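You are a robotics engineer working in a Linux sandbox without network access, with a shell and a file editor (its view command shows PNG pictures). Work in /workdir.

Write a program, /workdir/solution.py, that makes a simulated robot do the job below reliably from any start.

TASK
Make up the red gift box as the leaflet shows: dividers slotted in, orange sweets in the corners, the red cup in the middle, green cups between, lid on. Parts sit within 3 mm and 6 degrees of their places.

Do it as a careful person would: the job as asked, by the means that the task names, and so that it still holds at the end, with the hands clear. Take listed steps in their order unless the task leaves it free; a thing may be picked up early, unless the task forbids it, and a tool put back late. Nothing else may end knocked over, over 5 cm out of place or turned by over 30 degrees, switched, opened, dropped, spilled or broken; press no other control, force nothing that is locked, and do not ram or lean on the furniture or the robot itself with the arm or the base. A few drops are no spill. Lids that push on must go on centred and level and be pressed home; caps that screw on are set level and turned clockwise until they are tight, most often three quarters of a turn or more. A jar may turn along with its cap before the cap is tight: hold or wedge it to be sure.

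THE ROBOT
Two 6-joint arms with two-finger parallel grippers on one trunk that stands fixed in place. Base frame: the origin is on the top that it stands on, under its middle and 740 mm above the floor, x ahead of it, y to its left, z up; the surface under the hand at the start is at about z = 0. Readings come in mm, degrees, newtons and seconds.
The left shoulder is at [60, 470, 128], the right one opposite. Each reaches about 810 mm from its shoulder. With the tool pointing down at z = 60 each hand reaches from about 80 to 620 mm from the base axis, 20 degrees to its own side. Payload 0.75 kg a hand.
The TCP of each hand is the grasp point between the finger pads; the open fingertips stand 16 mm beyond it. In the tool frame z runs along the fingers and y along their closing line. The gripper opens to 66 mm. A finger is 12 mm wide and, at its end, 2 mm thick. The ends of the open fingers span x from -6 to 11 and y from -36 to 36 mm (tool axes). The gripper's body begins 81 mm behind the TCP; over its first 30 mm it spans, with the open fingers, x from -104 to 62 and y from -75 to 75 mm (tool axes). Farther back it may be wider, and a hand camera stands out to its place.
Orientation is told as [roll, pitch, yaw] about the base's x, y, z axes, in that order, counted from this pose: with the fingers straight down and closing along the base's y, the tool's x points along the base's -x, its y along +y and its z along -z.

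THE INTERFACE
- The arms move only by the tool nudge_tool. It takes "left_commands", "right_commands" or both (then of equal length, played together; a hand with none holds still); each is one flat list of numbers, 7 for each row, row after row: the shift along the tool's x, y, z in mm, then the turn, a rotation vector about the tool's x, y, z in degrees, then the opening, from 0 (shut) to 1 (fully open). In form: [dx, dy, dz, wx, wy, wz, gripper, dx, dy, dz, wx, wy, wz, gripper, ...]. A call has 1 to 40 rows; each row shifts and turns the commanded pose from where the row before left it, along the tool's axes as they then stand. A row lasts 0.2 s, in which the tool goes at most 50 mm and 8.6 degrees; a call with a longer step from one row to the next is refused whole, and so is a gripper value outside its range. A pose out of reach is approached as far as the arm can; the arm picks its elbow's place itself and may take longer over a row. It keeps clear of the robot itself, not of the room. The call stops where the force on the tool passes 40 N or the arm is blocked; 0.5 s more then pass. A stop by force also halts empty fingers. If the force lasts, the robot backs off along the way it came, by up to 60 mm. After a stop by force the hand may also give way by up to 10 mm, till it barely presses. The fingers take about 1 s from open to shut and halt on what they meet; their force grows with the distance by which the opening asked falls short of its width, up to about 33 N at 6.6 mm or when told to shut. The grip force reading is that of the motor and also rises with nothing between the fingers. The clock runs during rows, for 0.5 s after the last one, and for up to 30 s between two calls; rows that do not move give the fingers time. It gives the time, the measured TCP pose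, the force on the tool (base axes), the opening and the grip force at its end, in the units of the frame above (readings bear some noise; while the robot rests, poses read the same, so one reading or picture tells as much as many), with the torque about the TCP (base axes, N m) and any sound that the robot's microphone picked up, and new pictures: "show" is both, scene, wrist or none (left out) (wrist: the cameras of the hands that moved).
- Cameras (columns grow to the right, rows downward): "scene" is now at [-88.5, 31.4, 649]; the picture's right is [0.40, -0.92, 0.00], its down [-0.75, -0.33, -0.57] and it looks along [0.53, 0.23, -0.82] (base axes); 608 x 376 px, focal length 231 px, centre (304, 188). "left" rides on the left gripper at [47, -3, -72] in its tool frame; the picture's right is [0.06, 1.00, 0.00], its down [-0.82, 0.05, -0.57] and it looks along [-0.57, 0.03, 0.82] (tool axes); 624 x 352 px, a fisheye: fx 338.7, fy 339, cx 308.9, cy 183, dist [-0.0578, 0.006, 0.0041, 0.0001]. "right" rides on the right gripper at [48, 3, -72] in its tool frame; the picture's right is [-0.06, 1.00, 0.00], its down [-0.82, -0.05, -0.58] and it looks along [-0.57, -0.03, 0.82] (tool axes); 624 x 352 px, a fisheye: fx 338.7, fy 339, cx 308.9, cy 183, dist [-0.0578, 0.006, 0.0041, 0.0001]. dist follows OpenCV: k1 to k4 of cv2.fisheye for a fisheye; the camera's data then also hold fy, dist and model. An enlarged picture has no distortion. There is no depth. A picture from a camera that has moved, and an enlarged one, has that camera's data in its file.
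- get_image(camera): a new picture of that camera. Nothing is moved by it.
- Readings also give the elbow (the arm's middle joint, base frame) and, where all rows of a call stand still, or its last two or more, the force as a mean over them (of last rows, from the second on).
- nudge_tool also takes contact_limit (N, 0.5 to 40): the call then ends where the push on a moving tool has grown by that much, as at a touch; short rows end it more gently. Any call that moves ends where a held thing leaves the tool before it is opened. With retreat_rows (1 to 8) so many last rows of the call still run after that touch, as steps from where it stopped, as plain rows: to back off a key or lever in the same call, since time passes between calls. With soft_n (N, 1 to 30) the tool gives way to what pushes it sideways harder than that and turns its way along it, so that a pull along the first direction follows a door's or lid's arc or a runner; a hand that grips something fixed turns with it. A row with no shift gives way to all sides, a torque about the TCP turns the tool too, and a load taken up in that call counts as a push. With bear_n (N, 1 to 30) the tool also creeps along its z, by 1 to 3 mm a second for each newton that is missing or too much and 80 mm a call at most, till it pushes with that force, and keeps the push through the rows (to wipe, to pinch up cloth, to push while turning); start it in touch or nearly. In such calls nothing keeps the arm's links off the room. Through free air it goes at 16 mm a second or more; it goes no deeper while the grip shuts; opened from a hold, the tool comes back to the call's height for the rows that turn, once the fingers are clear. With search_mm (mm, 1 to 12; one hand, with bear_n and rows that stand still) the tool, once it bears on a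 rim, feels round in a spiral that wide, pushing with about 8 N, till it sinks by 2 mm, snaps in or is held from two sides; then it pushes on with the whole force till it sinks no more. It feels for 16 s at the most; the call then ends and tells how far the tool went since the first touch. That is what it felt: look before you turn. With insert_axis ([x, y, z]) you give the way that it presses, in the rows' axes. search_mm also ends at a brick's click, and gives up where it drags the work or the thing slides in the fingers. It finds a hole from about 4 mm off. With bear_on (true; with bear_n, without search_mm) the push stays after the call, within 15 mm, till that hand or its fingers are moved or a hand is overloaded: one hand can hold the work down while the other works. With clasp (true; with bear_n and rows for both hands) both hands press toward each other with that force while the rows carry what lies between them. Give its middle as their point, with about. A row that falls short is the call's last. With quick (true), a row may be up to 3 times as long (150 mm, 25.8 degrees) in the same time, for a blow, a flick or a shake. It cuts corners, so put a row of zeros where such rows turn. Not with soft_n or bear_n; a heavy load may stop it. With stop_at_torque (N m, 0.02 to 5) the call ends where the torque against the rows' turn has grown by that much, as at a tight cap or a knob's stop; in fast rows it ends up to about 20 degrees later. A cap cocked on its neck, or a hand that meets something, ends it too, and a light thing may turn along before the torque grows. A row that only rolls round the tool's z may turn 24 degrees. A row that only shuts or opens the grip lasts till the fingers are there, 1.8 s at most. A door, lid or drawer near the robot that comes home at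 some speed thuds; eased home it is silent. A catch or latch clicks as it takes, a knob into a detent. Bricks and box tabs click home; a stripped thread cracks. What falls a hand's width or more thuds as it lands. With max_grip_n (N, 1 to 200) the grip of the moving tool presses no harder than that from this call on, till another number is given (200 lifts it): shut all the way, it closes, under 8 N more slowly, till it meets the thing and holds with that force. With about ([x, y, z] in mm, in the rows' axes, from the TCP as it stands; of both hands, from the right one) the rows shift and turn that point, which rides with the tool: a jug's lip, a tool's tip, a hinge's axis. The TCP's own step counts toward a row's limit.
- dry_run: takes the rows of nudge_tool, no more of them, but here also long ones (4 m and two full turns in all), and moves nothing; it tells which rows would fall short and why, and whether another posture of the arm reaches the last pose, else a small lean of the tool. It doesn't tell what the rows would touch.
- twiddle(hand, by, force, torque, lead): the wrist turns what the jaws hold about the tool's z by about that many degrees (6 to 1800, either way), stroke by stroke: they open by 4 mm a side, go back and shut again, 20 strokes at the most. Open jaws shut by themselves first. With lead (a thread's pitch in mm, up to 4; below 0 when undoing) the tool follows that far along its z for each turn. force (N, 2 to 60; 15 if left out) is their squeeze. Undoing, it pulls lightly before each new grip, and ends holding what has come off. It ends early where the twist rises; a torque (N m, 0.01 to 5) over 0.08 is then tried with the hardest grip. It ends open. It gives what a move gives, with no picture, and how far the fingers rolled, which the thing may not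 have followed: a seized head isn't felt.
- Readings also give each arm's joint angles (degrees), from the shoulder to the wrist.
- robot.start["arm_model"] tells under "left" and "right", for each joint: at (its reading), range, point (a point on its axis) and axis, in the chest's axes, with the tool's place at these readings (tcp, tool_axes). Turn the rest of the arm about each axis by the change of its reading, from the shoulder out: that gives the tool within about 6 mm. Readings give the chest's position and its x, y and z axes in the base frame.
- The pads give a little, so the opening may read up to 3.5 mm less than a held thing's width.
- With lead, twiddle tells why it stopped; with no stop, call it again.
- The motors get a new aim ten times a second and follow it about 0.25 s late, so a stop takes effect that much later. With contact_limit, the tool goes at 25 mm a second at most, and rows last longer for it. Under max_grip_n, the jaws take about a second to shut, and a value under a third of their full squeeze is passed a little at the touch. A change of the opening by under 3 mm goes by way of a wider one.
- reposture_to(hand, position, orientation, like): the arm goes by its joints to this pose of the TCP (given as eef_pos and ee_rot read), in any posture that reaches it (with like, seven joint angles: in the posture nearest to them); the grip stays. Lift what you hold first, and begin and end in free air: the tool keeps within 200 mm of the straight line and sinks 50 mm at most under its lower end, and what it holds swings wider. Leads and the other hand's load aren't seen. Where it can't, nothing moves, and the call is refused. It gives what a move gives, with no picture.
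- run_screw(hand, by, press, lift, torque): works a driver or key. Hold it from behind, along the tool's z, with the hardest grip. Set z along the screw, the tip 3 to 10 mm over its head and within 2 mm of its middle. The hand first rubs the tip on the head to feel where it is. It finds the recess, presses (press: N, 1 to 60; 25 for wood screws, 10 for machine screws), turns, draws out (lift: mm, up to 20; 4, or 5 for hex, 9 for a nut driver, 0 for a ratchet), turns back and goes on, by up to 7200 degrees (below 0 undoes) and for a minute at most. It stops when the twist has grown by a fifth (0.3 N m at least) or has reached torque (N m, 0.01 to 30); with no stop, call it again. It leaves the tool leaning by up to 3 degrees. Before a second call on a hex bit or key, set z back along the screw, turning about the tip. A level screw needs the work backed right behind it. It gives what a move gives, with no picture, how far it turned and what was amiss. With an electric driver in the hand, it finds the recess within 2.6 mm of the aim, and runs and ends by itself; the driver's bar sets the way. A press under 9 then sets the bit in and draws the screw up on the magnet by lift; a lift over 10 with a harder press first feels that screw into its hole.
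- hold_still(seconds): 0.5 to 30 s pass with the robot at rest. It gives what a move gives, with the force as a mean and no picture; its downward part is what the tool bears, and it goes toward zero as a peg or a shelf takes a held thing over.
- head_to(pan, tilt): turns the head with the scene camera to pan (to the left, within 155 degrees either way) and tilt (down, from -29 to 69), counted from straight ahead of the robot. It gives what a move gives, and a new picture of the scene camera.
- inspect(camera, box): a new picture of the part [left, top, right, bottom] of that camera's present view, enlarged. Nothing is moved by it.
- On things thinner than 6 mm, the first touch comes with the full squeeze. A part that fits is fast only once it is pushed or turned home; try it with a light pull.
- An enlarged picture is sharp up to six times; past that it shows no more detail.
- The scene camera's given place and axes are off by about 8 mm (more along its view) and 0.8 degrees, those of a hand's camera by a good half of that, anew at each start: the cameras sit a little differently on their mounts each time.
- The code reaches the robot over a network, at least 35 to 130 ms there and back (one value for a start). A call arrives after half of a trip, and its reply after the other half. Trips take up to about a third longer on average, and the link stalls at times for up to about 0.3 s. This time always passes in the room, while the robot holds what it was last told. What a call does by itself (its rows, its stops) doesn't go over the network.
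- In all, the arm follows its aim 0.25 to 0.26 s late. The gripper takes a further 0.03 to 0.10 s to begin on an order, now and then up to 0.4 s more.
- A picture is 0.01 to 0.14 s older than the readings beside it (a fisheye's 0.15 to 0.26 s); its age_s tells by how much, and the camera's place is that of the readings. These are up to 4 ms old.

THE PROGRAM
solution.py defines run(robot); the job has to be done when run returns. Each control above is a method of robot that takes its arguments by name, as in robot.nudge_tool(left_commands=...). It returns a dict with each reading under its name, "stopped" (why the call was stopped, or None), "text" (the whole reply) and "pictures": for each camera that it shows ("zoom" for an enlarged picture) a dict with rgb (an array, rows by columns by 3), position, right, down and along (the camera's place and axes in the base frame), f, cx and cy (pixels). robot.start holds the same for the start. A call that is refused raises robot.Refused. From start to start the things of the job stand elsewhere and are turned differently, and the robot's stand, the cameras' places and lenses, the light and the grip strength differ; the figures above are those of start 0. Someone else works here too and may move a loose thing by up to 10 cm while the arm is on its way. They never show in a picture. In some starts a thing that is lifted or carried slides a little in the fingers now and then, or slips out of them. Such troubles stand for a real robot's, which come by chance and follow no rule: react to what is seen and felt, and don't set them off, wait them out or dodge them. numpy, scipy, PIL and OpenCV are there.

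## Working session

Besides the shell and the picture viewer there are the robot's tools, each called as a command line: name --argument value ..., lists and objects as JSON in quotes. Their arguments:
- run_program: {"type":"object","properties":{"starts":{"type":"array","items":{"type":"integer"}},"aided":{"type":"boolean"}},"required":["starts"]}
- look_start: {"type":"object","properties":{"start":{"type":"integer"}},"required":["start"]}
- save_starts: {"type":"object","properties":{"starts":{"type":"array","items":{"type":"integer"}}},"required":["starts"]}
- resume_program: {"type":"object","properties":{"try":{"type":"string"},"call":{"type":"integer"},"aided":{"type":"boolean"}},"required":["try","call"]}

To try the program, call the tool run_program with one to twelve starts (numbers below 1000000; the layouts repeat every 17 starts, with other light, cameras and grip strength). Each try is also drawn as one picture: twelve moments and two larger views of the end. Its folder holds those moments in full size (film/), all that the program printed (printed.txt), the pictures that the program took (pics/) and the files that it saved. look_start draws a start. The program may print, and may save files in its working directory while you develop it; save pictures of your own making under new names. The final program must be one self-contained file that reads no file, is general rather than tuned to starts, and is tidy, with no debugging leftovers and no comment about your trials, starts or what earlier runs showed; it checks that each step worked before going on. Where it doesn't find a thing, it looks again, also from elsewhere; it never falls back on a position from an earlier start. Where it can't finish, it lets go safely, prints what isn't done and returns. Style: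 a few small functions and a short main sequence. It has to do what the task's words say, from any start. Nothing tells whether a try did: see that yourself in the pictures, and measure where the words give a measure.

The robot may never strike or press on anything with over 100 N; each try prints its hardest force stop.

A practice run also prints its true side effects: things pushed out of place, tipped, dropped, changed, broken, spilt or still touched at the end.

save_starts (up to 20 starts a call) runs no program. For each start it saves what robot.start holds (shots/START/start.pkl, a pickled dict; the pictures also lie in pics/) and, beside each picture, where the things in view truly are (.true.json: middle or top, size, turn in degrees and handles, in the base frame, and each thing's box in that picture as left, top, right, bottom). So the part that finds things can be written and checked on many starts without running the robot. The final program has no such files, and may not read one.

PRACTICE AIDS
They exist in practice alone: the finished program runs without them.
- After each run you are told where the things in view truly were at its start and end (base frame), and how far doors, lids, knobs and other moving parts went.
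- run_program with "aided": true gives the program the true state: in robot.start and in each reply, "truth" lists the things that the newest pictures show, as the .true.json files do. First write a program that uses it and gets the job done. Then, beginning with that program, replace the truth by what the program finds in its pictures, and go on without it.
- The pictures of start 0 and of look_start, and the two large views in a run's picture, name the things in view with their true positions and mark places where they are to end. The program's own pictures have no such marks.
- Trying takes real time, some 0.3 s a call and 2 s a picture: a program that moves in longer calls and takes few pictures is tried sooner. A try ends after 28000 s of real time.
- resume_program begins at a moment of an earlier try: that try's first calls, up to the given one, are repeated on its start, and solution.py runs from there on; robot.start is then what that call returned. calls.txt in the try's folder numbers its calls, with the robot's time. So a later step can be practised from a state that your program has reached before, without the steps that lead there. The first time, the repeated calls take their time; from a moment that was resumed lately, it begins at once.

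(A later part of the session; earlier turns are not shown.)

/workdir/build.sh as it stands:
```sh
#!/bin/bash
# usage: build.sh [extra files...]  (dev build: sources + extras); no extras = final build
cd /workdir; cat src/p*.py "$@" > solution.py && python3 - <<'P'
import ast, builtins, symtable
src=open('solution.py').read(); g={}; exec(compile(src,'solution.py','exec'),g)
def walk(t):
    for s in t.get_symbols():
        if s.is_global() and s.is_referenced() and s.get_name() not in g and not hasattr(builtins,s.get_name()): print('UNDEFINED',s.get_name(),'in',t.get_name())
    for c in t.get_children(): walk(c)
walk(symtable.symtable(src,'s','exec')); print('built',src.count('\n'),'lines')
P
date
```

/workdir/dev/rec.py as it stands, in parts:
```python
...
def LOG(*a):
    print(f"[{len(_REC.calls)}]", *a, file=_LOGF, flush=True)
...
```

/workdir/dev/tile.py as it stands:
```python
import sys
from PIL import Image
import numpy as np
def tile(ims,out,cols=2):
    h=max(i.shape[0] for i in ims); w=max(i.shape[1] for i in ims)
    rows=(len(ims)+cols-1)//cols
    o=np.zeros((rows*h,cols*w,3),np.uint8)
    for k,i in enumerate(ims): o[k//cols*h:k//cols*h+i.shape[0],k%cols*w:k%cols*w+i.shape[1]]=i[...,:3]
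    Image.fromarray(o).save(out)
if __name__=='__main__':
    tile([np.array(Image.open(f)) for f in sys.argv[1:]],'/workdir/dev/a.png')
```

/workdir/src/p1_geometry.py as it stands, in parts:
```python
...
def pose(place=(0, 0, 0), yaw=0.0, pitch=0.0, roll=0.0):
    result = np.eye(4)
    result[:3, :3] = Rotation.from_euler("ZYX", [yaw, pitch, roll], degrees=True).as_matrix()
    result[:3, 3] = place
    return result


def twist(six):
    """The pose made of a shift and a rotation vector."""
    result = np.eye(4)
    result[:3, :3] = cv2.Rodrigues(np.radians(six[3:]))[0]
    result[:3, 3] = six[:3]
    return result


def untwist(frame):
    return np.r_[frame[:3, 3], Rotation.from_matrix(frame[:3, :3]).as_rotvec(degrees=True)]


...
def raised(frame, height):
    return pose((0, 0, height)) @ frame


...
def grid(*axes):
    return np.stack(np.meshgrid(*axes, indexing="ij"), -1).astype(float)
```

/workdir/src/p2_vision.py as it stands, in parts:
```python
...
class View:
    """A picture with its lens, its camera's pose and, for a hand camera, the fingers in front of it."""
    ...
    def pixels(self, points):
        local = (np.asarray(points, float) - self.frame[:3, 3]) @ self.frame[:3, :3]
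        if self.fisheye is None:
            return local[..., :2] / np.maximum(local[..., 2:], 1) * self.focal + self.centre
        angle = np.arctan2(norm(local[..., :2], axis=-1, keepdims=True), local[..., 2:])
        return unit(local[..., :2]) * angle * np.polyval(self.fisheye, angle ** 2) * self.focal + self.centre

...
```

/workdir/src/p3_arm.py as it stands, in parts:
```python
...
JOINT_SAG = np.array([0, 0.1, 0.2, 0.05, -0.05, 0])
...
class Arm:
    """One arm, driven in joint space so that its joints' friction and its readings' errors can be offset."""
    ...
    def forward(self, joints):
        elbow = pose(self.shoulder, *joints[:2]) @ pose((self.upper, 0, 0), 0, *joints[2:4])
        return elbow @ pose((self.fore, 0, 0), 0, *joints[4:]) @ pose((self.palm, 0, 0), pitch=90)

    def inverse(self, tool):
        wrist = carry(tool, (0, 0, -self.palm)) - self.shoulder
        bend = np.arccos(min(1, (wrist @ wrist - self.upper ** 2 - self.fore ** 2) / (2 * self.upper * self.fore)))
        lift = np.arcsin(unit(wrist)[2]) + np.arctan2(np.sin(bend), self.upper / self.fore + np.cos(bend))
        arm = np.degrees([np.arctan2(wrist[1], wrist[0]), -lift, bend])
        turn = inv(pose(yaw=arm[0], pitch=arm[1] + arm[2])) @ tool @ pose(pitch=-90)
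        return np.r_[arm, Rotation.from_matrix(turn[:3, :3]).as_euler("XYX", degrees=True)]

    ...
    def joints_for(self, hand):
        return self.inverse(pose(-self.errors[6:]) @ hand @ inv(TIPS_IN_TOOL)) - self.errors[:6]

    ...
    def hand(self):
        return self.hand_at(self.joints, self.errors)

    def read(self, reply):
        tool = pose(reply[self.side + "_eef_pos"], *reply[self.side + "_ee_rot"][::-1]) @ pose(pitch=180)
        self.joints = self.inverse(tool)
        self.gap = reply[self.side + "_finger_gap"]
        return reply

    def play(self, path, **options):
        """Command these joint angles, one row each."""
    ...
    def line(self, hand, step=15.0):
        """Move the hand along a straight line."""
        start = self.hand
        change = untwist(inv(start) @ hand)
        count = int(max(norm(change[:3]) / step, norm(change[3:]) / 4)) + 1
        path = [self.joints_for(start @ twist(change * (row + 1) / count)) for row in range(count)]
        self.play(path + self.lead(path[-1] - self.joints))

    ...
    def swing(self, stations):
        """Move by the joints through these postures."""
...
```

View /workdir/start0/pics/000_scene.png

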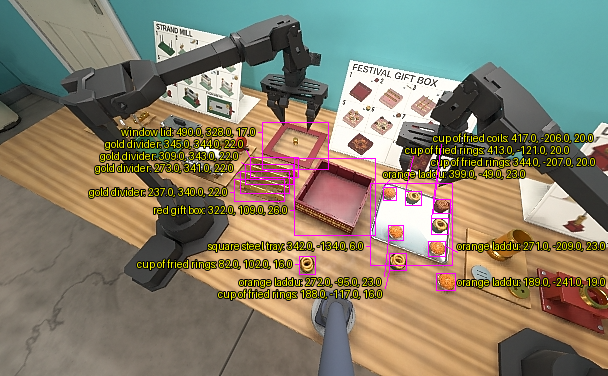

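```bash
cd /workdir && ls runs/010_start24/pics | grep png | tr '\n' ' ' && python3 dev/tile.py runs/010_start24/pics/00{6,7,8,9}_zoom.png && python3 -c "
from PIL import Image; print(Image.open('dev/a.png').size)"; cat shots/0/pics/*scene*.true.json | head -c 6000
```

```text
000_left.png 000_right.png 000_scene.png 001_left.png 002_right.png 006_scene.png 007_zoom.png 008_zoom.png 009_zoom.png 010_zoom.png 011_zoom.png 015_left.png 018_left.png 022_left.png 025_left.png 029_left.png 032_left.png 048_left.png 063_left.png 066_left.png 070_left.png 073_left.png 077_left.png 083_left.png 087_left.png 092_left.png 099_right.png 102_right.png 106_right.png 109_right.png 113_right.png 128_right.png 131_right.png 135_right.png 138_right.png 140_right.png 145_right.png 152_right.png 156_right.png 163_right.png {"time_s": 0.0, "things": [{"name": "red gift box", "centre": [322.0, 109.0, 26.0], "size": [192.0, 192.0, 52.0], "yaw": -93.0, "tilt": 0, "foot_top_z": [0.0, 52.0], "box": [294, 158, 375, 235]}, {"name": "gold divider", "centre": [237.0, 340.0, 22.0], "size": [180.0, 3.0, 28.0], "yaw": -88.0, "tilt": 0, "foot_top_z": [8.0, 36.0], "box": [234, 179, 284, 201]}, {"name": "gold divider", "centre": [273.0, 341.0, 22.0], "size": [180.0, 3.0, 28.0], "yaw": -88.0, "tilt": 0, "foot_top_z": [8.0, 36.0], "box": [240, 171, 289, 193]}, {"name": "gold divider", "centre": [309.0, 343.0, 22.0], "size": [180.0, 3.0, 28.0], "yaw": -88.0, "tilt": 180, "foot_top_z": [8.0, 36.0], "box": [245, 164, 293, 184]}, {"name": "gold divider", "centre": [345.0, 344.0, 22.0], "size": [180.0, 3.0, 28.0], "yaw": -88.0, "tilt": 180, "foot_top_z": [8.0, 36.0], "box": [250, 157, 298, 177]}, {"name": "orange laddu", "centre": [272.0, -95.0, 23.0], "size": [42.0, 41.0, 38.0], "yaw": -43.0, "tilt": 0, "foot_top_z":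 [4.0, 42.0], "box": [388, 225, 403, 240]}, {"name": "orange laddu", "centre": [189.0, -241.0, 19.0], "size": [42.0, 41.0, 38.0], "yaw": 164.0, "tilt": 0, "foot_top_z": [0.0, 38.0], "box": [436, 273, 455, 290]}, {"name": "orange laddu", "centre": [271.0, -209.0, 23.0], "size": [42.0, 41.0, 38.0], "yaw": -175.0, "tilt": 0, "foot_top_z": [4.0, 42.0], "box": [428, 241, 445, 256]}, {"name": "orange laddu", "centre": [399.0, -49.0, 23.0], "size": [42.0, 41.0, 38.0], "yaw": -144.0, "tilt": 0, "foot_top_z": [4.0, 42.0], "box": [383, 187, 396, 200]}, {"name": "cup of fried rings", "centre": [82.0, 102.0, 16.0], "size": [42.0, 41.0, 32.0], "yaw": -165.0, "tilt": 0, "foot_top_z": [0.0, 33.0], "box": [299, 256, 315, 274]}, {"name": "cup of fried rings", "centre": [344.0, -207.0, 20.0], "size": [42.0, 41.0, 32.0], "yaw": -34.0, "tilt": 0, "foot_top_z": [4.0, 37.0], "box": [431, 218, 448, 234]}, {"name": "cup of fried rings", "centre": [413.0, -121.0, 20.0], "size": [42.0, 41.0, 32.0], "yaw": 33.0, "tilt": 0, "foot_top_z": [4.0, 37.0], "box": [405, 191, 421, 205]}, {"name": "cup of fried rings", "centre": [188.0, -117.0, 16.0], "size": [42.0, 41.0, 32.0], "yaw": 165.0, "tilt": 0, "foot_top_z": [0.0, 33.0], "box": [389, 253, 406, 270]}, {"name": "cup of fried coils", "centre": [417.0, -206.0, 20.0], "size": [42.0, 41.0, 32.0], "yaw": 107.0, "tilt": 0, "foot_top_z": [4.0, 36.0], "box": [433, 199, 450, 213]}, {"name": "window lid", "centre": [490.0, 328.0, 17.0], "size": [192.0, 192.0, 33.0], "yaw": -89.0, "tilt": 0, "foot_top_z": [0.0, 33.0], "box": [262, 122, 328, 169]}, {"name": "square steel tray", "centre": [342.0, -134.0, 6.0], "size": [215.0, 215.0, 12.0], "yaw": -89.0, "tilt": 0, "foot_top_z": [0.0, 12.0], "box": [370, 183, 452, 265]}]}Traceback (most recent call last):
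  File "/workdir/dev/tile.py", line 11, in <module>
    tile([np.array(Image.open(f)) for f in sys.argv[1:]],'/workdir/dev/a.png')
                   ~~~~~~~~~~^^^
    fp = builtins.open(filename, "rb")
FileNotFoundError: [Errno 2] No such file or directory: 'runs/010_start24/pics/006_zoom.png'
```

View /workdir/dev/a.png

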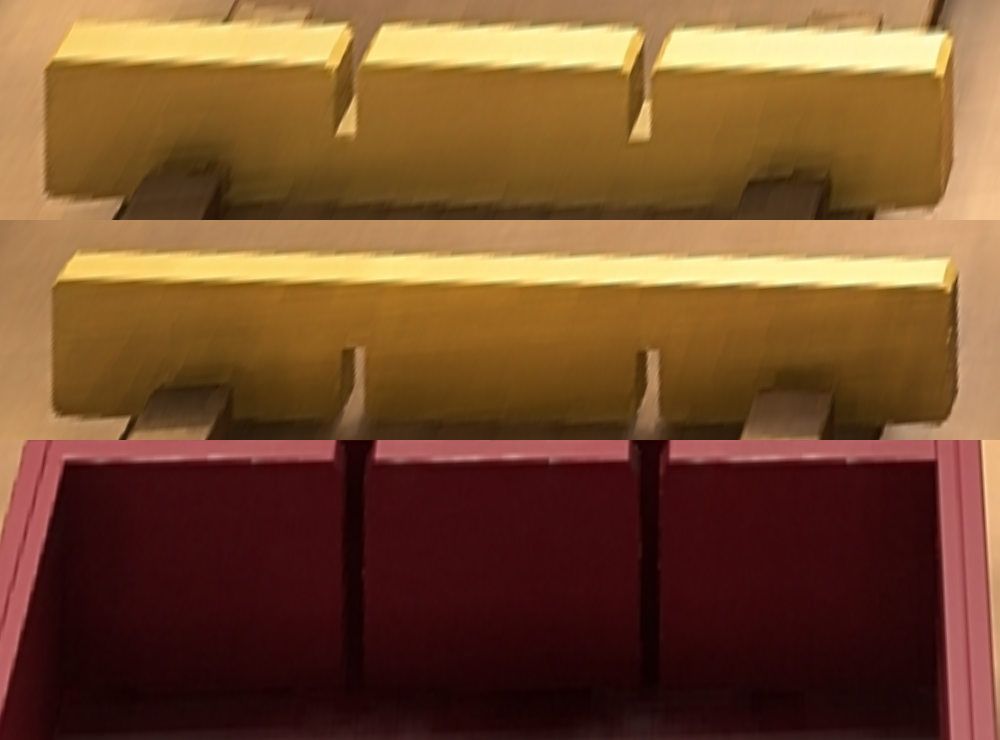

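```bash
cd /workdir && python3 dev/tile.py runs/010_start24/pics/0{07,08,09,10}_zoom.png && cp dev/a.png dev/b.png && python3 dev/tile.py runs/010_start24/pics/{077_left,083_left,087_left,092_left,138_right,140_right,145_right,152_right,156_right,163_right}.png
```

```text
(no output)
```

View /workdir/dev/b.png

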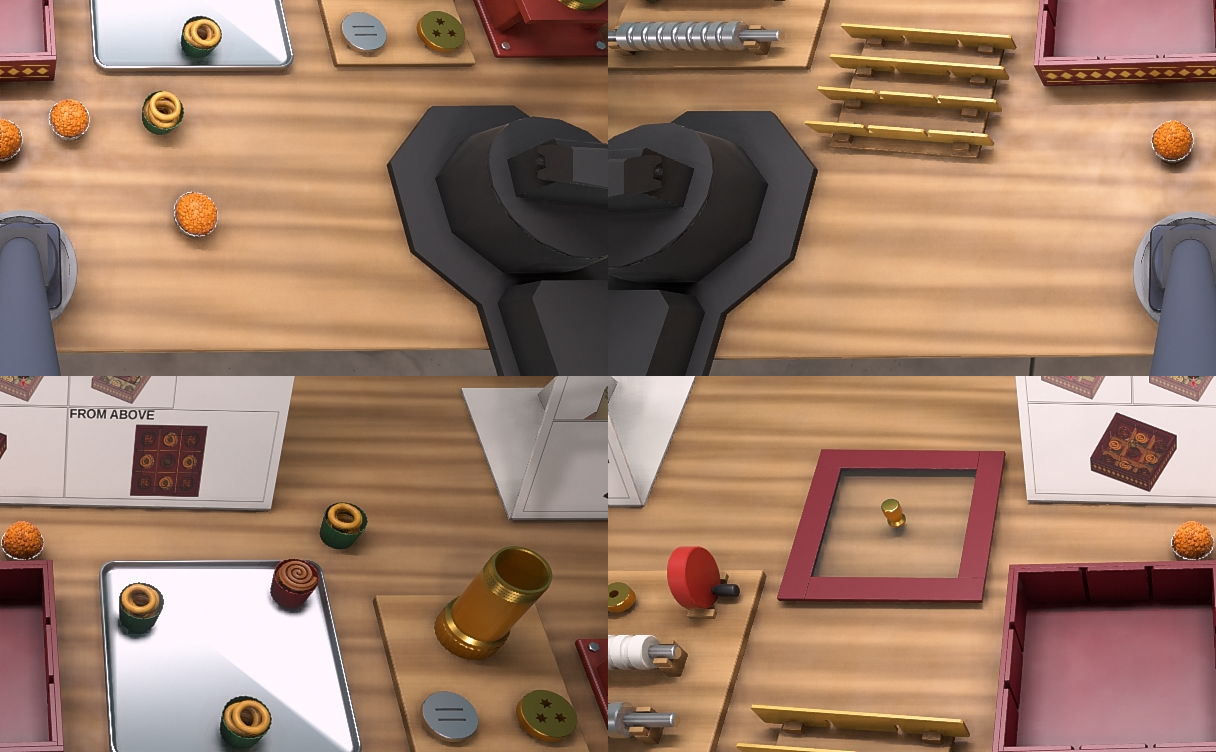

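View /workdir/dev/a.png

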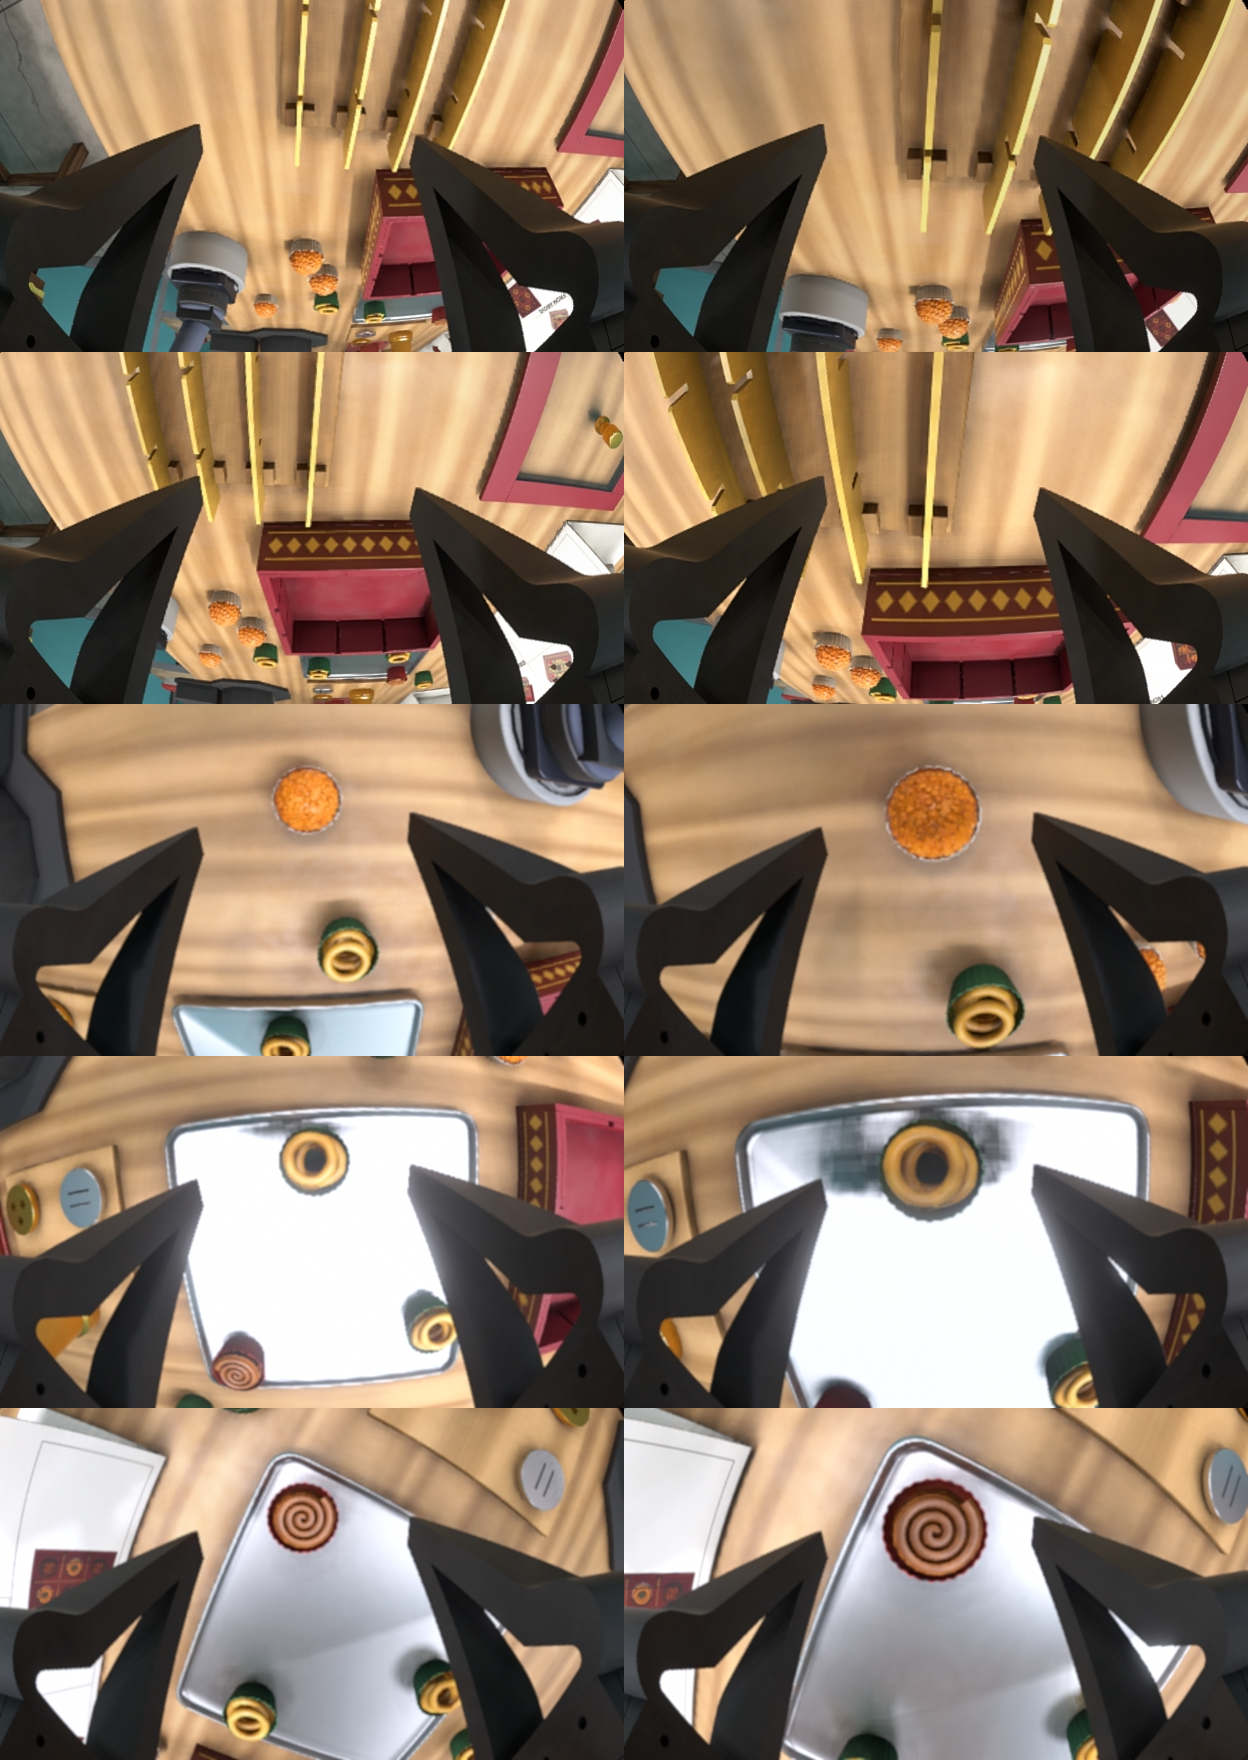

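```bash
cd /workdir && cat > dev/x3.py <<'E'
def run(robot):
    arms=[Arm(robot,'left'),Arm(robot,'right')]
    def park(a): a.swing([a.joints_for(pose((300,a.shoulder[1]*1.05,230)))])
    for a in arms: park(a)
    r=robot.head_to(pan=0,tilt=62); sc=View(r['pictures']['scene'])
    def zoom(P):
        u=sc.pixels(P); lo,hi=u.min(0).clip(0,sc.size),u.max(0).clip(0,sc.size)
        return View(robot.inspect(camera='scene',box=[int(x) for x in (*lo,*hi)])['pictures']['zoom'])
    for xs in ((-70,260),(230,640)):
        for ys in ((-500,20),(-20,500)): zoom(grid(xs,ys,[20]).reshape(-1,3))
    a=arms[0]
    H=pose((300,120,110),-90,-15); a.swing([a.joints_for(H)]); a.play([a.aim]*5)
    for j,st in ((5,.1),(0,.04),(4,.08),(2,.08),(1,.08),(3,.08),(0,-.04),(2,-.08),(1,-.12)):
        q0=a.joints; o=[]
        for i in range(20):
            q=a.aim+np.eye(6)[j]*st
            back=-np.sign((q-a.joints+JOINT_SAG)[1])*0.5
            a.play([q+np.eye(6)[1]*back,q])
            o.append(a.joints-q0)
        o=np.round(100*np.array(o)).astype(int)
        LOG(j,st,*o[:,j],'others',o[-1],'lead',np.round(100*(a.aim-a.joints)).astype(int))
E
./build.sh dev/x3.py dev/rec.py
```

```text
built 488 lines
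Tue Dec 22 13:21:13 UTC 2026
```

run_program --starts '[26]' --aided true

```text
start 26: the program ran to its end; ended at 183 s after 189 calls; force stops 0; side effects: none; picture: runs/012_start26/film.png
truly, at the start (base frame, mm): 
truly, at the end (base frame, mm):
```

```bash
cd /workdir && cat runs/012_start26/log.txt; grep -v NOTE runs/011_start9/log.txt | head -8
```

```text
[29] 5 0.1 8 50 59 79 78 83 94 85 76 115 132 127 136 197 200 206 199 207 219 205 others [  0  12 -41   5 -16 205] lead [-12  45 -11  24   0  -1]
[49] 0 0.04 3 3 1 8 13 28 31 35 36 37 34 34 46 46 53 55 62 66 66 65 others [ 65   9   8 -28  -8  22] lead [  3  36 -18  51   8 -23]
[69] 4 0.08 -16 36 21 18 32 29 71 85 69 71 97 95 103 136 143 117 112 122 134 158 others [ 10   8 -10  19 158 -10] lead [ -8  28  -8  33  11 -13]
[89] 2 0.08 1 4 2 -1 6 -4 15 31 47 50 46 51 58 74 118 129 130 133 132 140 others [ -3   4 140   5 -16   7] lead [ -4  25  12  28  26 -21]
[109] 1 0.08 -4 -4 4 3 4 4 59 62 63 65 64 65 104 106 102 107 107 120 139 138 others [ 14 138  34  -9  10  43] lead [-19  47 -22  37  16 -64]
[129] 3 0.08 0 0 -1 8 38 29 39 73 72 71 77 85 100 107 121 128 135 134 143 151 others [  0  18  29 151 -40 -21] lead [-19  29 -51  46  56 -43]
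[149] 0 -0.04 -3 -2 -2 -5 -10 -7 -7 -5 -9 -25 -46 -49 -57 -60 -58 -55 -59 -60 -62 -56 others [-56  22 -20   6 -20  11] lead [-42   7 -30  41  77 -54]
[169] 2 -0.08 0 -5 -4 -9 -15 -48 -48 -50 -55 -71 -64 -91 -102 -108 -102 -129 -139 -135 -145 -156 others [ -44    5 -156   20    0  -35] lead [  2   2 -34  20  77 -19]
[189] 1 -0.12 2 0 -4 -4 -6 -11 -8 -7 -12 -23 -37 -40 -70 -70 -75 -76 -77 -103 -102 -118 others [  -4 -118   -2   -1   14   -1] lead [   6 -120  -32   21   63  -18]
[189] real 104 cpu 0
[3] every row is in reach
[25] nudge 5 0.1 -11 -12 -10 43 42 44 43 41 85 86 86 86 112 122 122 131 131 199 198 199 200 193 others [ 6  6 18 61 19 68]
[47] nudge 0 0.04 4 2 2 2 2 2 2 4 4 14 12 13 13 25 25 25 39 39 39 53 55 56 others [14  9 10  5  4 24]
[69] nudge 4 0.08 0 -2 -4 -2 -2 9 9 9 16 73 76 74 73 73 73 135 126 126 124 124 122 122 others [ 6  5 10 14 62 11]
[91] nudge 2 0.06 -6 -7 -6 4 3 18 20 23 25 28 20 22 25 17 53 56 60 76 74 70 71 98 others [ 4  7 36 16 32 11]
[113] nudge 1 0.06 -1 -5 -2 -1 -3 -2 10 18 21 21 28 44 44 51 51 52 51 61 78 78 78 79 others [ 6 17 15 15 15 23]
[135] post 5 0.1 -5 -2 6 7 -3 25 36 37 28 29 42 42 54 101 109 165 172 191 200 200 190 192 others [ 3  5 10 12 46 56]
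[157] post 0 0.04 0 0 -6 -3 -2 0 6 22 26 26 30 45 48 51 51 54 55 61 62 62 63 64 others [16  6  9 11  9 29]
```

```bash
cd /workdir && cat > dev/lib.py <<'E'
import sys,pickle,json,glob,os
import numpy as np
from PIL import Image
src=''.join(open(f).read() for f in sorted(glob.glob('/workdir/src/p*.py')))
exec(src)
np.set_printoptions(suppress=True, precision=1, linewidth=200)
def load(run):
    st,calls=pickle.load(open(glob.glob(f'/workdir/runs/{run}*/rec.pkl')[0],'rb'))
    return st,calls
class Run:
    """pic(n): picture returned by call n (1-based; 0 = start)"""
    def __init__(s,run):
        s.dir=glob.glob(f'/workdir/runs/{run}')[0]; s.start,s.calls=pickle.load(open(s.dir+'/rec.pkl','rb'))
        for c in s.start['pictures']:
            f=f'{s.dir}/pics/000_{c}.png'
            if os.path.exists(f): s.start['pictures'][c]['rgb']=np.array(Image.open(f))[...,:3]
    def pic(s,n,cam=None):
        ps=s.calls[n-1][2]['pictures']; cam=cam or list(ps)[0]
        return dict(ps[cam],rgb=np.array(Image.open(glob.glob(f'{s.dir}/pics/{n:03d}_{cam}.*g')[0]))[...,:3])
def save(im,name='a'): Image.fromarray(np.clip(im,0,255).astype(np.uint8)).save(f'/workdir/dev/{name}.png')
def tile(ims,cols=2):
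    ims=[np.dstack([i*255]*3) if i.ndim==2 else i for i in ims]
    h=max(i.shape[0] for i in ims); w=max(i.shape[1] for i in ims); rows=(len(ims)+cols-1)//cols
    o=np.zeros((rows*h,cols*w,3))
    for k,i in enumerate(ims): o[k//cols*h:k//cols*h+i.shape[0],k%cols*w:k%cols*w+i.shape[1]]=i[...,:3]
    return o
E
cat > dev/t6.py <<'E'
exec(open('/workdir/dev/lib.py').read())
for run,rows in (('011_start9',[(5,3,25),(4,47,69),(0,25,47),(2,69,91)]),('012_start26',[(5,9,29),(4,49,69),(1,89,109),(5,89,109)])):
    R=Run(run); a=Arm(R,'left'); cmd=a.forward(a.aim); out=[]
    for n,kw,r in R.calls:
        if 'left_commands' in kw:
            for row in np.reshape(kw['left_commands'],(-1,7)): cmd=cmd@twist(row[:6])
        if 'left_eef_pos' in r:
            a.read(r); W=np.r_[r['left_contact_force'],np.array(r['left_torque'])*1000]
        t=a.forward(a.joints); J=[]
        for j in range(6):
            t2=a.forward(a.joints+np.eye(6)[j]*.01); J.append(np.r_[(t2[:3,3]-t[:3,3])/np.radians(.01),untwist(t2@inv(t))[3:]/.01])
        out.append((a.joints,a.inverse(cmd)-a.joints,np.array(J)@W))
    o=np.array(out)
    for j,s,e in rows:
        print(run,j); print(' q   ',*['%4d'%x for x in 100*(o[s:e,0,j]-o[s-1,0,j])]); print(' lead',*['%4d'%x for x in 100*o[s:e,1,j]]); print(' tau ',*['%4d'%x for x in o[s:e,2,j]/(10 if j<3 else 1)])
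print(R.calls[30][2]['text']); print(R.calls[30][2]['left_eef_pos'],R.calls[30][2]['left_torque'])
E
python3 dev/t6.py; ls runs/012_start26/pics | head -20; sed -n 1,12p runs/012_start26/calls.txt | cut -c1-150
```

```text
011_start9 5
 q     -11  -11  -10   43   42   44   43   41   85   85   86   86  111  121  122  131  130  199  198  198  199  192
 lead   49   60   69   25   36   44   55   67   33   43   52   62   47   47   56   57   68    9   20   30   39   55
 tau    22   27   -8   29   14   34   -6   29   31    2   14   34   48   39  -23   17   22    7   21   17   26   26
011_start9 4
 q       0   -2   -3   -2   -1    8    8    8   16   72   75   73   73   73   73  135  126  126  124  124  122  121
 lead    6   16   26   32   40   37   45   53   54    5   10   20   29   37   45   -8    8   16   26   34   44   52
 tau  -129 -411 -342 -788 -409  134   13 -414 -382  442  422   75 -163  177 -513  419  335  -93   82 -241 -616 -807
011_start9 0
 q       4    1    1    1    1    1    1    3    3   13   11   12   12   24   24   24   38   38   39   53   54   55
 lead   15   21   25   29   33   37   41   43   47   41   47   50   54   46   50   54   44   48   51   41   44   47
 tau    32   20   -6   -5   11   -4  -38   -8    2  -10  -24  -19    7  -22   33   13  -28    0  -38    7  -36   10
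011_start9 2
 q      -5   -7   -6    4    2   18   20   23   24   27   19   22   25   17   52   55   59   76   73   69   70   97
 lead  -18  -11   -6  -10   -3  -12   -8   -5   -1    1   15   19   22   35    6    9   11    0    9   19   24    3
 tau    99  -91  -47 -112 -134 -103   28   22  -67 -117   20   15  -59  -77 -123  -89  -99 -135   36  -44  -72 -107
012_start26 5
 q       8   50   58   78   77   82   94   84   76  115  131  127  136  197  199  205  198  207  219  204
 lead    5  -26  -25  -35  -24  -19  -20   -1   17  -11  -18   -3   -2  -53  -46  -42  -25  -23  -25   -1
 tau    -7   -4    0  -21   33   19   44   21   22  -64    2    0   14   15   45   -8   55  -32   25  -24
012_start26 4
 q     -15   36   20   17   32   28   70   85   69   71   96   94  103  135  143  116  111  122  134  157
 lead   31  -11   11   22   16   27   -6  -13   10   16    0    9    9  -15  -14   19   32   29   26   10
 tau   165  687   56   94 -104   16   32 -124   65  353  570  326  180  217  604 -271 -462  466  434  353
012_start26 1
 q      -3   -4    3    2    3    4   59   61   62   65   64   65  103  106  102  107  106  120  138  138
 lead   36   44   44   53   60   68   21   26   33   39   48   55   24   30   42   45   54   48   37   46
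 tau   -65  -59  -17  -54  -60  -42   25   -2    6  -15  -12  -12    2   22  -51  -24  -97  -73  -64  -46
012_start26 5
 q      -1    0   13   15   24   26   15   38   39   18   19   13    2    2   18   23   15   18   46   43
 lead  -18  -20  -34  -36  -44  -47  -36  -58  -59  -38  -40  -33  -23  -23  -39  -44  -35  -39  -66  -63
 tau   -55  -13   15  -56   -7  -22   -7   27  -19    0  -39  -10   25   13  -15  -18   -4  -37   18  -12
time_s: 32.9
left_eef_pos: [299.6, 121.6, 129.0]
left_ee_rot: [0.5, -15.5, -91.9]
left_contact_force: [1.9, -2.1, 2.0]
left_torque: [0.22, 0.13, -0.05]
left_finger_gap: 66.0
left_grip_force: 0.2
left_joint angles: [50.9, 7.1, 0.0, 101.7, 11.2, 59.6, -45.6]
left_elbow: [116.9, 394.4, 418.5]
right_eef_pos: [303.5, -493.4, 247.9]
right_ee_rot: [0.3, 0.5, 0.0]
right_contact_force: [0.8, -0.7, -0.2]
right_torque: [0.0, 0.03, 0.0]
right_finger_gap: 66.2
right_grip_force: 0.0
right_joint angles: [-5.7, -21.2, 0.0, 107.7, 0.2, 94.0, -5.7]
right_elbow: [5.9, -463.8, 429.8]
left joints allow a turn about the tool's z of: [130.0, -220.0]
chest position: [-0.1, 0.1, 127.8]
chest axes: [[1.0, 0.0, 0.0], [0.0, 1.0, 0.0], [0.0, 0.0, 1.0]]
head pan, tilt: [0.1, 62.0]
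[299.6, 121.6, 129.0] [0.22, 0.13, -0.05]
000_left.json
000_left.png
000_right.json
000_right.png
000_scene.json
000_scene.png
004_scene.json
004_scene.png
005_zoom.json
005_zoom.png
006_zoom.json
006_zoom.png
007_zoom.json
007_zoom.png
008_zoom.json
008_zoom.png
1 4.4 s nudge_tool
2 5.9 s nudge_tool
3 7.0 s head_to
4 7.0 s inspect
5 7.1 s inspect
6 7.1 s inspect
7 7.2 s inspect
8 10.6 s nudge_tool
9 12.1 s nudge_tool
10 13.0 s nudge_tool
11 14.0 s nudge_tool
12 14.9 s nudge_tool
```

```bash
cd /workdir && cat > dev/t7.py <<'E'
exec(open('/workdir/dev/lib.py').read())
R=Run('011_start9'); a=Arm(R,'left'); cmd=a.forward(a.aim); out=[]
for n,kw,r in R.calls:
    if 'left_commands' in kw and n=='nudge_tool':
        for row in np.reshape(kw['left_commands'],(-1,7)): cmd=cmd@twist(row[:6])
    if n=='reposture_to': cmd=pose(kw['position'],*kw['orientation'][::-1])@pose(pitch=180)
    if 'left_eef_pos' in r: a.read(r)
    out.append((a.joints,a.inverse(cmd)-a.joints))
o=np.array(out); print(R.start['left_ee_rot'],R.start['left_eef_pos'])
for k,j in enumerate((5,0,4,2,1)*2):
    s=3+22*k; e=s+22
    print(j,' q   ',*['%4d'%x for x in 100*(o[s:e,0,j]-o[s-1,0,j])]); print('   lead',*['%4d'%x for x in 100*o[s:e,1,j]], (100*o[e-1,1]).astype(int))
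E
python3 dev/t7.py
```

```text
[0.1, 0.7, 0.0] [396.7, 469.5, 287.6]
5  q     -11  -11  -10   43   42   44   43   41   85   85   86   86  111  121  122  131  130  199  198  198  199  192
   lead   38   48   57   13   24   32   43   55   21   31   40   50   35   35   44   45   56   -2    8   18   27   44 [   6  -24   -5 -110  -11   44]
0  q       4    1    1    1    1    1    1    3    3   13   11   12   12   24   24   24   38   38   39   53   54   55
   lead    6   12   16   20   24   28   32   34   38   32   38   41   45   37   41   45   35   39   42   32   35   38 [ 38 -26 -21 -91   5  26]
4  q       0   -2   -3   -2   -1    8    8    8   16   72   75   73   73   73   73  135  126  126  124  124  122  121
   lead   13   23   33   39   47   45   53   61   61   12   18   28   36   44   52   -1   15   23   33   41   51   60 [  36  -19  -51 -103   60   55]
2  q      -5   -7   -6    4    2   18   20   23   24   27   19   22   25   17   52   55   59   76   73   69   70   97
   lead  -39  -32  -27  -31  -24  -33  -29  -26  -22  -19   -4   -1    1   15  -14  -11   -9  -19  -11    0    3  -17 [ 30 -27 -17 -94   8  40]
1  q       0   -5   -2   -1   -3   -2   10   18   20   20   28   43   44   50   51   51   51   60   77   78   77   78
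   lead  -20  -10   -7   -2    5   11    4    2    5   11   10    0    6    6   11   16   23   19    9   14   20   25 [ 21  25 -38 -69   6   6]
5  q      -4   -1    6    6   -2   24   35   36   28   28   41   42   53  100  109  164  171  191  200  200  189  192
   lead   20   27   29   39   58   41   40   49   67   77   74   83   82   45   46    1    4   -5   -4    5   26   33 [  3 -37 -52   2   0  33]
0  q       0    0   -6   -2   -1    0    6   21   25   25   30   45   48   50   50   53   55   61   62   62   63   64
   lead    7   11   21   22   25   26   24   13   13   17   17    5    6    8   12   13   16   14   17   21   23   27 [ 27 -53 -31 -10 -24   8]
4  q       0    0    0    0    0   -1   -9   46   45   45   52   49   42   51   49   85   85   85   93  100  100   98
   lead  -16   -8    0    7   15   25   41   -6    2   10   11   22   37   36   46   18   26   34   34   35   43   53 [  5 -54 -45 -15  53  10]
2  q      -3   -3   -1    0    4    2    7   39   40   41   46   50   62   60   78   83   77   80   85   88   86   82
   lead  -35  -29  -26  -22  -20  -12  -10  -37  -31  -27  -26  -24  -30  -22  -33  -32  -21  -18  -16  -14   -5    3 [ -1 -60   3 -24  -3  30]
1  q       0   -1    1    0   -1    0   13   17   15   16   23   19   19   20   35   50   47   48   50   92   94   94
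   lead  -55  -47  -43  -36  -29  -25  -31  -30  -22  -17  -18   -8   -2    2   -6  -15   -5   -1    2  -33  -29  -23 [ -2 -23 -50   7   4 -21]
```

```bash
cd /workdir && cat > dev/x3.py <<'E'
def run(robot):
    arms=[Arm(robot,'left'),Arm(robot,'right')]
    def post(a,q):
        t=a.forward(q); e=Rotation.from_matrix((t@pose(pitch=180))[:3,:3]).as_euler('xyz',degrees=True)
        r=a.read(robot.reposture_to(hand=a.side,position=t[:3,3].tolist(),orientation=e.tolist())); a.aim=q; return r
    def park(a): a.swing([a.joints_for(pose((300,a.shoulder[1]*1.05,230)))])
    for a in arms: post(a,a.aim); park(a)
    r=robot.head_to(pan=0,tilt=62); sc=View(r['pictures']['scene'])
    def zoom(P):
        u=sc.pixels(P); lo,hi=u.min(0).clip(0,sc.size),u.max(0).clip(0,sc.size)
        return View(robot.inspect(camera='scene',box=[int(x) for x in (*lo,*hi)])['pictures']['zoom'])
    for xs in ((-70,260),(230,640)):
        for ys in ((-500,20),(-20,500)): zoom(grid(xs,ys,[20]).reshape(-1,3))
    a=arms[0]; rng=np.random.default_rng(1); D=[]
    back=np.array([.6,-2.5,-1.5,-1,1,1]); L=np.array([-.1,-.15,-.2,.2,-.2,-.2])
    for k in range(18):
        mode=k%3
        H=pose((300+rng.uniform(-30,30),110+rng.uniform(-30,30),95),-90*(k%2),-15); a.swing([a.joints_for(raised(H,50))]); q=a.joints_for(H); o=[]
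        for t in range(6):
            q0=a.joints; l0=a.aim-a.joints
            if mode==0:
                a.play([q+L+back]*2+[q+L+back/2,q+L]); L=L+.5*(a.aim-a.joints-L)
            elif mode==1 or t==0: a.line(H)
            else: a.play([a.aim+.7*(q-a.joints)])
            e=untwist(a.hand@inv(H))[3:]; p=a.hand[:3,3]-H[:3,3]; o.append('%.1f/%.1f/%.1f'%(norm(p[:2]),p[2],e[2]))
            D.append((mode,t,q0,l0,a.joints,a.aim-a.joints))
        p=a.hand; a.play([a.aim]); rest=norm(untwist(inv(p)@a.hand))
        p=a.hand; a.line(raised(p,-10),4); LOG(mode,*o,'rest %.1f'%rest,'desc',a.hand[:3,3]-p[:3,3], (100*D[-1][5]).astype(int))
    _pickle.dump(D,open('D.pkl','wb'))
E
./build.sh dev/x3.py dev/rec.py
```

```text
built 496 lines
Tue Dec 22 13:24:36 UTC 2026
```

run_program --starts '[29,30]' --aided true

```text
start 29: the program ran to its end; ended at 211 s after 171 calls; force stops 0; side effects: none; picture: runs/013_start29/film.png
truly, at the start (base frame, mm): 
truly, at the end (base frame, mm):

start 30: the program ran to its end; ended at 228 s after 171 calls; force stops 0; side effects: none; picture: runs/013_start30/film.png
truly, at the start (base frame, mm): 
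truly, at the end (base frame, mm):
```

```bash
cd /workdir && for s in 29 30; do sort -k2,2 -s runs/013_start$s/log.txt; done
```

```text
[18] 0 2.1/-0.3/0.1 1.4/1.1/-0.1 2.1/-0.4/-0.1 1.9/-0.6/0.3 0.6/0.5/-0.2 0.2/1.0/0.2 rest 0.5 desc [ -0.6  -0.2 -15.5] [-34 -25  17  35 -33 -32]
[45] 0 1.4/-1.7/-0.2 1.8/0.5/0.2 2.0/0.4/-0.3 1.3/0.9/0.2 2.2/-0.2/0.2 1.9/-0.5/0.1 rest 0.9 desc [ -2.1   1.7 -16.5] [-21  -4 -36   1  21   2]
[72] 0 0.8/0.1/0.1 0.7/-1.2/0.2 0.7/-1.3/-0.1 0.2/0.4/0.1 1.1/1.1/-0.2 1.2/0.4/0.0 rest 0.5 desc [ -0.4   2.  -16.8] [ -6  -7 -21  22 -17   9]
[99] 0 1.6/-0.3/-0.1 2.0/-1.3/-0.2 0.5/0.1/0.1 1.6/-1.1/-0.3 1.9/-0.5/0.2 1.2/0.1/0.1 rest 0.3 desc [ -0.5   2.1 -17.5] [ 27 -25 -29 -32  12  59]
[126] 0 3.1/2.8/0.2 0.2/1.0/-0.1 1.6/-0.2/-0.0 1.0/-2.0/0.1 0.4/-0.4/0.1 0.8/1.1/-0.1 rest 0.3 desc [ -1.5   2.4 -16.8] [  9   8 -44   1   7  26]
[153] 0 1.5/0.4/-0.2 0.5/-0.8/-0.2 0.9/0.1/-0.1 1.2/-1.0/0.2 0.6/0.7/0.0 0.7/0.3/0.0 rest 1.2 desc [ -2.1   2.3 -16.7] [ -5   3 -46  -8  -5   9]
[27] 1 2.9/-8.4/-0.3 3.5/-7.8/-0.2 0.4/0.1/-0.1 2.9/-1.7/0.4 2.6/-4.2/-0.1 1.3/-1.8/-0.1 rest 0.4 desc [ -1.5   2.8 -16.4] [  9 -96 -96 -25 -10  25]
[54] 1 2.8/-7.5/0.2 2.0/-7.7/-0.1 1.6/-0.8/0.0 1.2/1.1/-0.0 1.6/-6.4/-0.1 0.7/-6.6/0.1 rest 1.0 desc [ -0.4   2.6 -18. ] [  17 -163   36   32  -30  -15]
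[81] 1 3.0/-5.6/-0.2 1.5/-5.3/0.2 0.6/0.2/0.1 0.9/0.2/-0.1 0.4/-5.3/-0.1 0.3/-5.3/-0.1 rest 0.2 desc [ -1.5   2.  -18.2] [  -8 -146  -55   13   25  -22]
[108] 1 3.3/-6.5/0.1 1.0/-6.7/0.2 0.4/-2.5/0.2 1.5/-0.2/-0.2 2.2/-6.2/0.1 1.3/-5.8/0.2 rest 0.4 desc [ -1.8   2.1 -17.2] [ -15 -134 -103   -2    1   10]
[135] 1 2.4/-9.3/-0.1 1.3/-8.9/-0.2 1.4/0.3/-0.1 1.4/0.3/-0.1 1.9/-7.3/0.2 1.2/-7.7/-0.3 rest 0.4 desc [  1.2   2.4 -17.1] [  57 -168  -56  -12    4   50]
[162] 1 1.3/-6.5/0.0 1.7/-7.8/0.2 1.5/0.8/0.2 1.3/-5.4/0.3 0.5/-3.4/-0.2 0.5/-2.7/0.1 rest 0.5 desc [ -1.1   2.8 -17.5] [  20 -169   13  -27  -28   -2]
[36] 2 2.1/-7.6/0.2 2.1/-9.1/-0.2 1.9/-8.0/-0.3 1.6/-3.2/0.0 0.8/-1.7/0.1 1.2/0.7/0.2 rest 0.2 desc [ -0.4   1.1 -17.4] [  -9 -179  -42   14   -5    0]
[63] 2 2.1/-6.8/0.0 1.7/-7.2/0.1 1.0/-7.4/0.1 0.3/-2.4/0.2 1.6/-2.5/-0.2 1.3/-0.9/-0.2 rest 0.2 desc [ -1.3   2.2 -16.4] [   1 -141  -74   -3    3   -4]
[90] 2 2.6/-7.4/-0.1 2.8/-7.8/-0.1 2.7/-6.3/0.3 1.3/-3.4/0.1 0.4/-1.9/0.1 0.5/-1.5/-0.0 rest 0.3 desc [ -0.6   1.9 -16.7] [   6 -176  -54   10  -30   13]
[117] 2 1.8/-4.2/-0.3 1.5/-5.4/-0.1 1.0/-6.1/0.2 1.0/-5.3/0.2 2.0/-2.1/-0.1 2.3/-2.0/-0.2 rest 0.2 desc [ -1.8   1.7 -16. ] [ -23 -116 -111   11   29  -42]
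[144] 2 1.9/-6.0/0.2 1.9/-9.5/-0.0 1.4/-5.6/-0.1 2.7/-3.7/-0.1 1.8/-1.1/-0.1 0.3/0.6/-0.1 rest 0.2 desc [ -0.5   1.9 -17.5] [  29 -134  -79    9  -10    8]
[171] 2 1.8/-6.7/-0.3 2.0/-8.4/0.2 1.2/-7.1/0.2 2.2/-4.1/-0.1 1.6/-2.2/-0.3 1.0/-0.0/-0.0 rest 0.3 desc [ -0.3   1.5 -16.6] [  52 -164  -71  -42   12   60]
[171] real 111 cpu 1
[18] 0 2.2/0.8/0.1 1.0/-0.1/0.2 0.6/0.3/-0.1 1.4/0.6/-0.0 0.7/0.9/0.1 0.4/-0.4/0.1 rest 0.3 desc [ -1.    2.8 -15.7] [-15  -4 -25  -2   2  18]
[45] 0 0.2/-1.8/-0.1 2.0/-0.6/-0.2 1.3/0.1/-0.2 1.7/0.2/0.2 0.2/0.1/0.0 1.7/-0.0/-0.1 rest 0.4 desc [ -2.8   2.  -17.2] [ -5   5 -55  15  20 -15]
[72] 0 0.9/1.1/0.2 1.1/0.6/0.2 1.7/0.9/-0.1 1.4/-0.6/0.1 0.1/-0.0/0.1 0.5/0.3/0.1 rest 1.2 desc [ -0.6   2.7 -15.1] [-19   1 -17  41 -28  -2]
[99] 0 1.0/1.2/-0.2 1.4/-1.9/-0.2 0.8/-0.7/-0.2 0.9/-1.2/0.0 0.6/0.4/-0.1 1.9/0.7/-0.2 rest 0.6 desc [ -2.7   1.9 -15.9] [-41  -3 -23  26  -6 -78]
[126] 0 2.1/-0.3/0.1 1.4/1.1/0.2 1.7/0.2/0.3 1.5/-0.2/-0.1 0.2/0.6/0.0 0.2/-1.5/0.1 rest 0.8 desc [ -1.    2.6 -16.8] [-19  -2 -46  20  17   2]
[153] 0 0.8/-0.1/-0.4 0.8/-0.6/-0.2 0.9/-0.5/0.1 0.4/-0.0/-0.2 1.3/0.1/0.2 1.5/0.4/0.1 rest 0.3 desc [ -2.7   1.4 -16.6] [-29  -6 -29  20   1 -29]
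[27] 1 3.8/-4.6/0.2 2.1/-3.7/-0.1 1.1/-2.7/-0.2 0.8/0.8/-0.2 2.1/-0.8/0.2 2.7/-5.1/0.1 rest 0.2 desc [ -1.3   1.  -15.5] [ 13   9 -98 -21  23  40]
[54] 1 2.3/-5.5/0.3 1.0/-6.9/-0.2 1.5/-2.8/0.2 0.7/-0.6/0.1 1.5/0.6/-0.1 2.0/-6.0/-0.0 rest 1.0 desc [ -0.7   2.9 -16.8] [ 14  -4 -87  -2  -6   6]
[81] 1 4.0/-6.0/0.2 3.1/-5.2/-0.4 0.5/-1.9/-0.1 1.7/-2.9/-0.1 1.7/-1.7/0.2 0.4/0.1/0.3 rest 0.4 desc [ -2.8   2.7 -15.4] [ -10 -152  -79  -25  -27   40]
[108] 1 3.1/-6.1/0.3 1.6/-6.3/-0.1 0.6/-2.3/-0.1 1.8/-0.3/0.1 2.9/-5.3/0.1 1.4/-2.9/-0.3 rest 0.4 desc [ -1.1   3.3 -16.2] [ -17 -114  -87   21  -15  -38]
[135] 1 2.7/-6.8/-0.2 0.3/-6.5/0.1 0.9/-2.5/-0.1 0.5/-0.0/-0.1 2.2/0.2/-0.0 3.0/-6.4/0.4 rest 0.4 desc [ -2.2   2.3 -16.6] [ -18    1 -107   -4   19  -15]
[162] 1 3.6/-5.0/0.2 1.1/-5.0/0.0 1.5/-2.1/-0.2 2.1/-1.2/0.4 2.3/-5.1/-0.2 0.7/-4.1/-0.3 rest 0.7 desc [ -1.1   2.7 -15.8] [  19 -128  -80   34  -17  -41]
[36] 2 2.3/-6.8/-0.0 2.1/-7.2/0.1 1.7/-6.9/-0.4 1.8/-5.5/0.1 1.6/-0.6/0.1 1.4/-0.4/0.1 rest 0.3 desc [ -0.3   1.  -16.3] [  -7 -161  -56   13  -27   -8]
[63] 2 3.0/-4.8/-0.2 2.5/-5.3/-0.2 1.1/-5.1/0.3 1.1/-5.1/0.2 0.7/-4.7/-0.2 0.6/-2.5/-0.1 rest 0.3 desc [ -2.1   1.3 -15.4] [ -17 -167  -46  -21  -10  -14]
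[90] 2 3.7/-4.7/0.2 1.5/-6.6/0.1 0.9/-6.5/-0.1 2.0/-6.7/-0.2 1.6/-3.2/-0.2 0.9/-0.8/-0.1 rest 2.2 desc [ -0.8   3.2 -15.5] [  16 -164  -73   11  -14   -8]
[117] 2 3.8/-4.9/-0.2 2.1/-5.4/-0.1 2.3/-5.5/0.4 1.0/-3.6/-0.0 0.9/-3.5/-0.1 0.5/-0.8/0.0 rest 0.2 desc [ -2.3   2.3 -15.6] [ -17 -112  -83  -12   -7  -11]
[144] 2 2.9/-4.9/0.2 1.8/-6.3/-0.1 2.2/-6.6/-0.0 1.9/-5.0/0.0 0.9/-2.4/0.0 0.4/0.3/-0.1 rest 0.3 desc [ -0.6   2.7 -14.5] [   7 -137  -71   19  -10   -8]
[171] 2 3.2/-5.0/-0.2 3.5/-6.8/-0.2 1.1/-5.9/0.1 0.4/-4.7/0.1 1.2/-3.2/0.1 0.9/-1.5/0.2 rest 0.5 desc [ -1.9   1.7 -16. ] [ -11 -156  -71    0  -11   10]
[171] real 121 cpu 1
```

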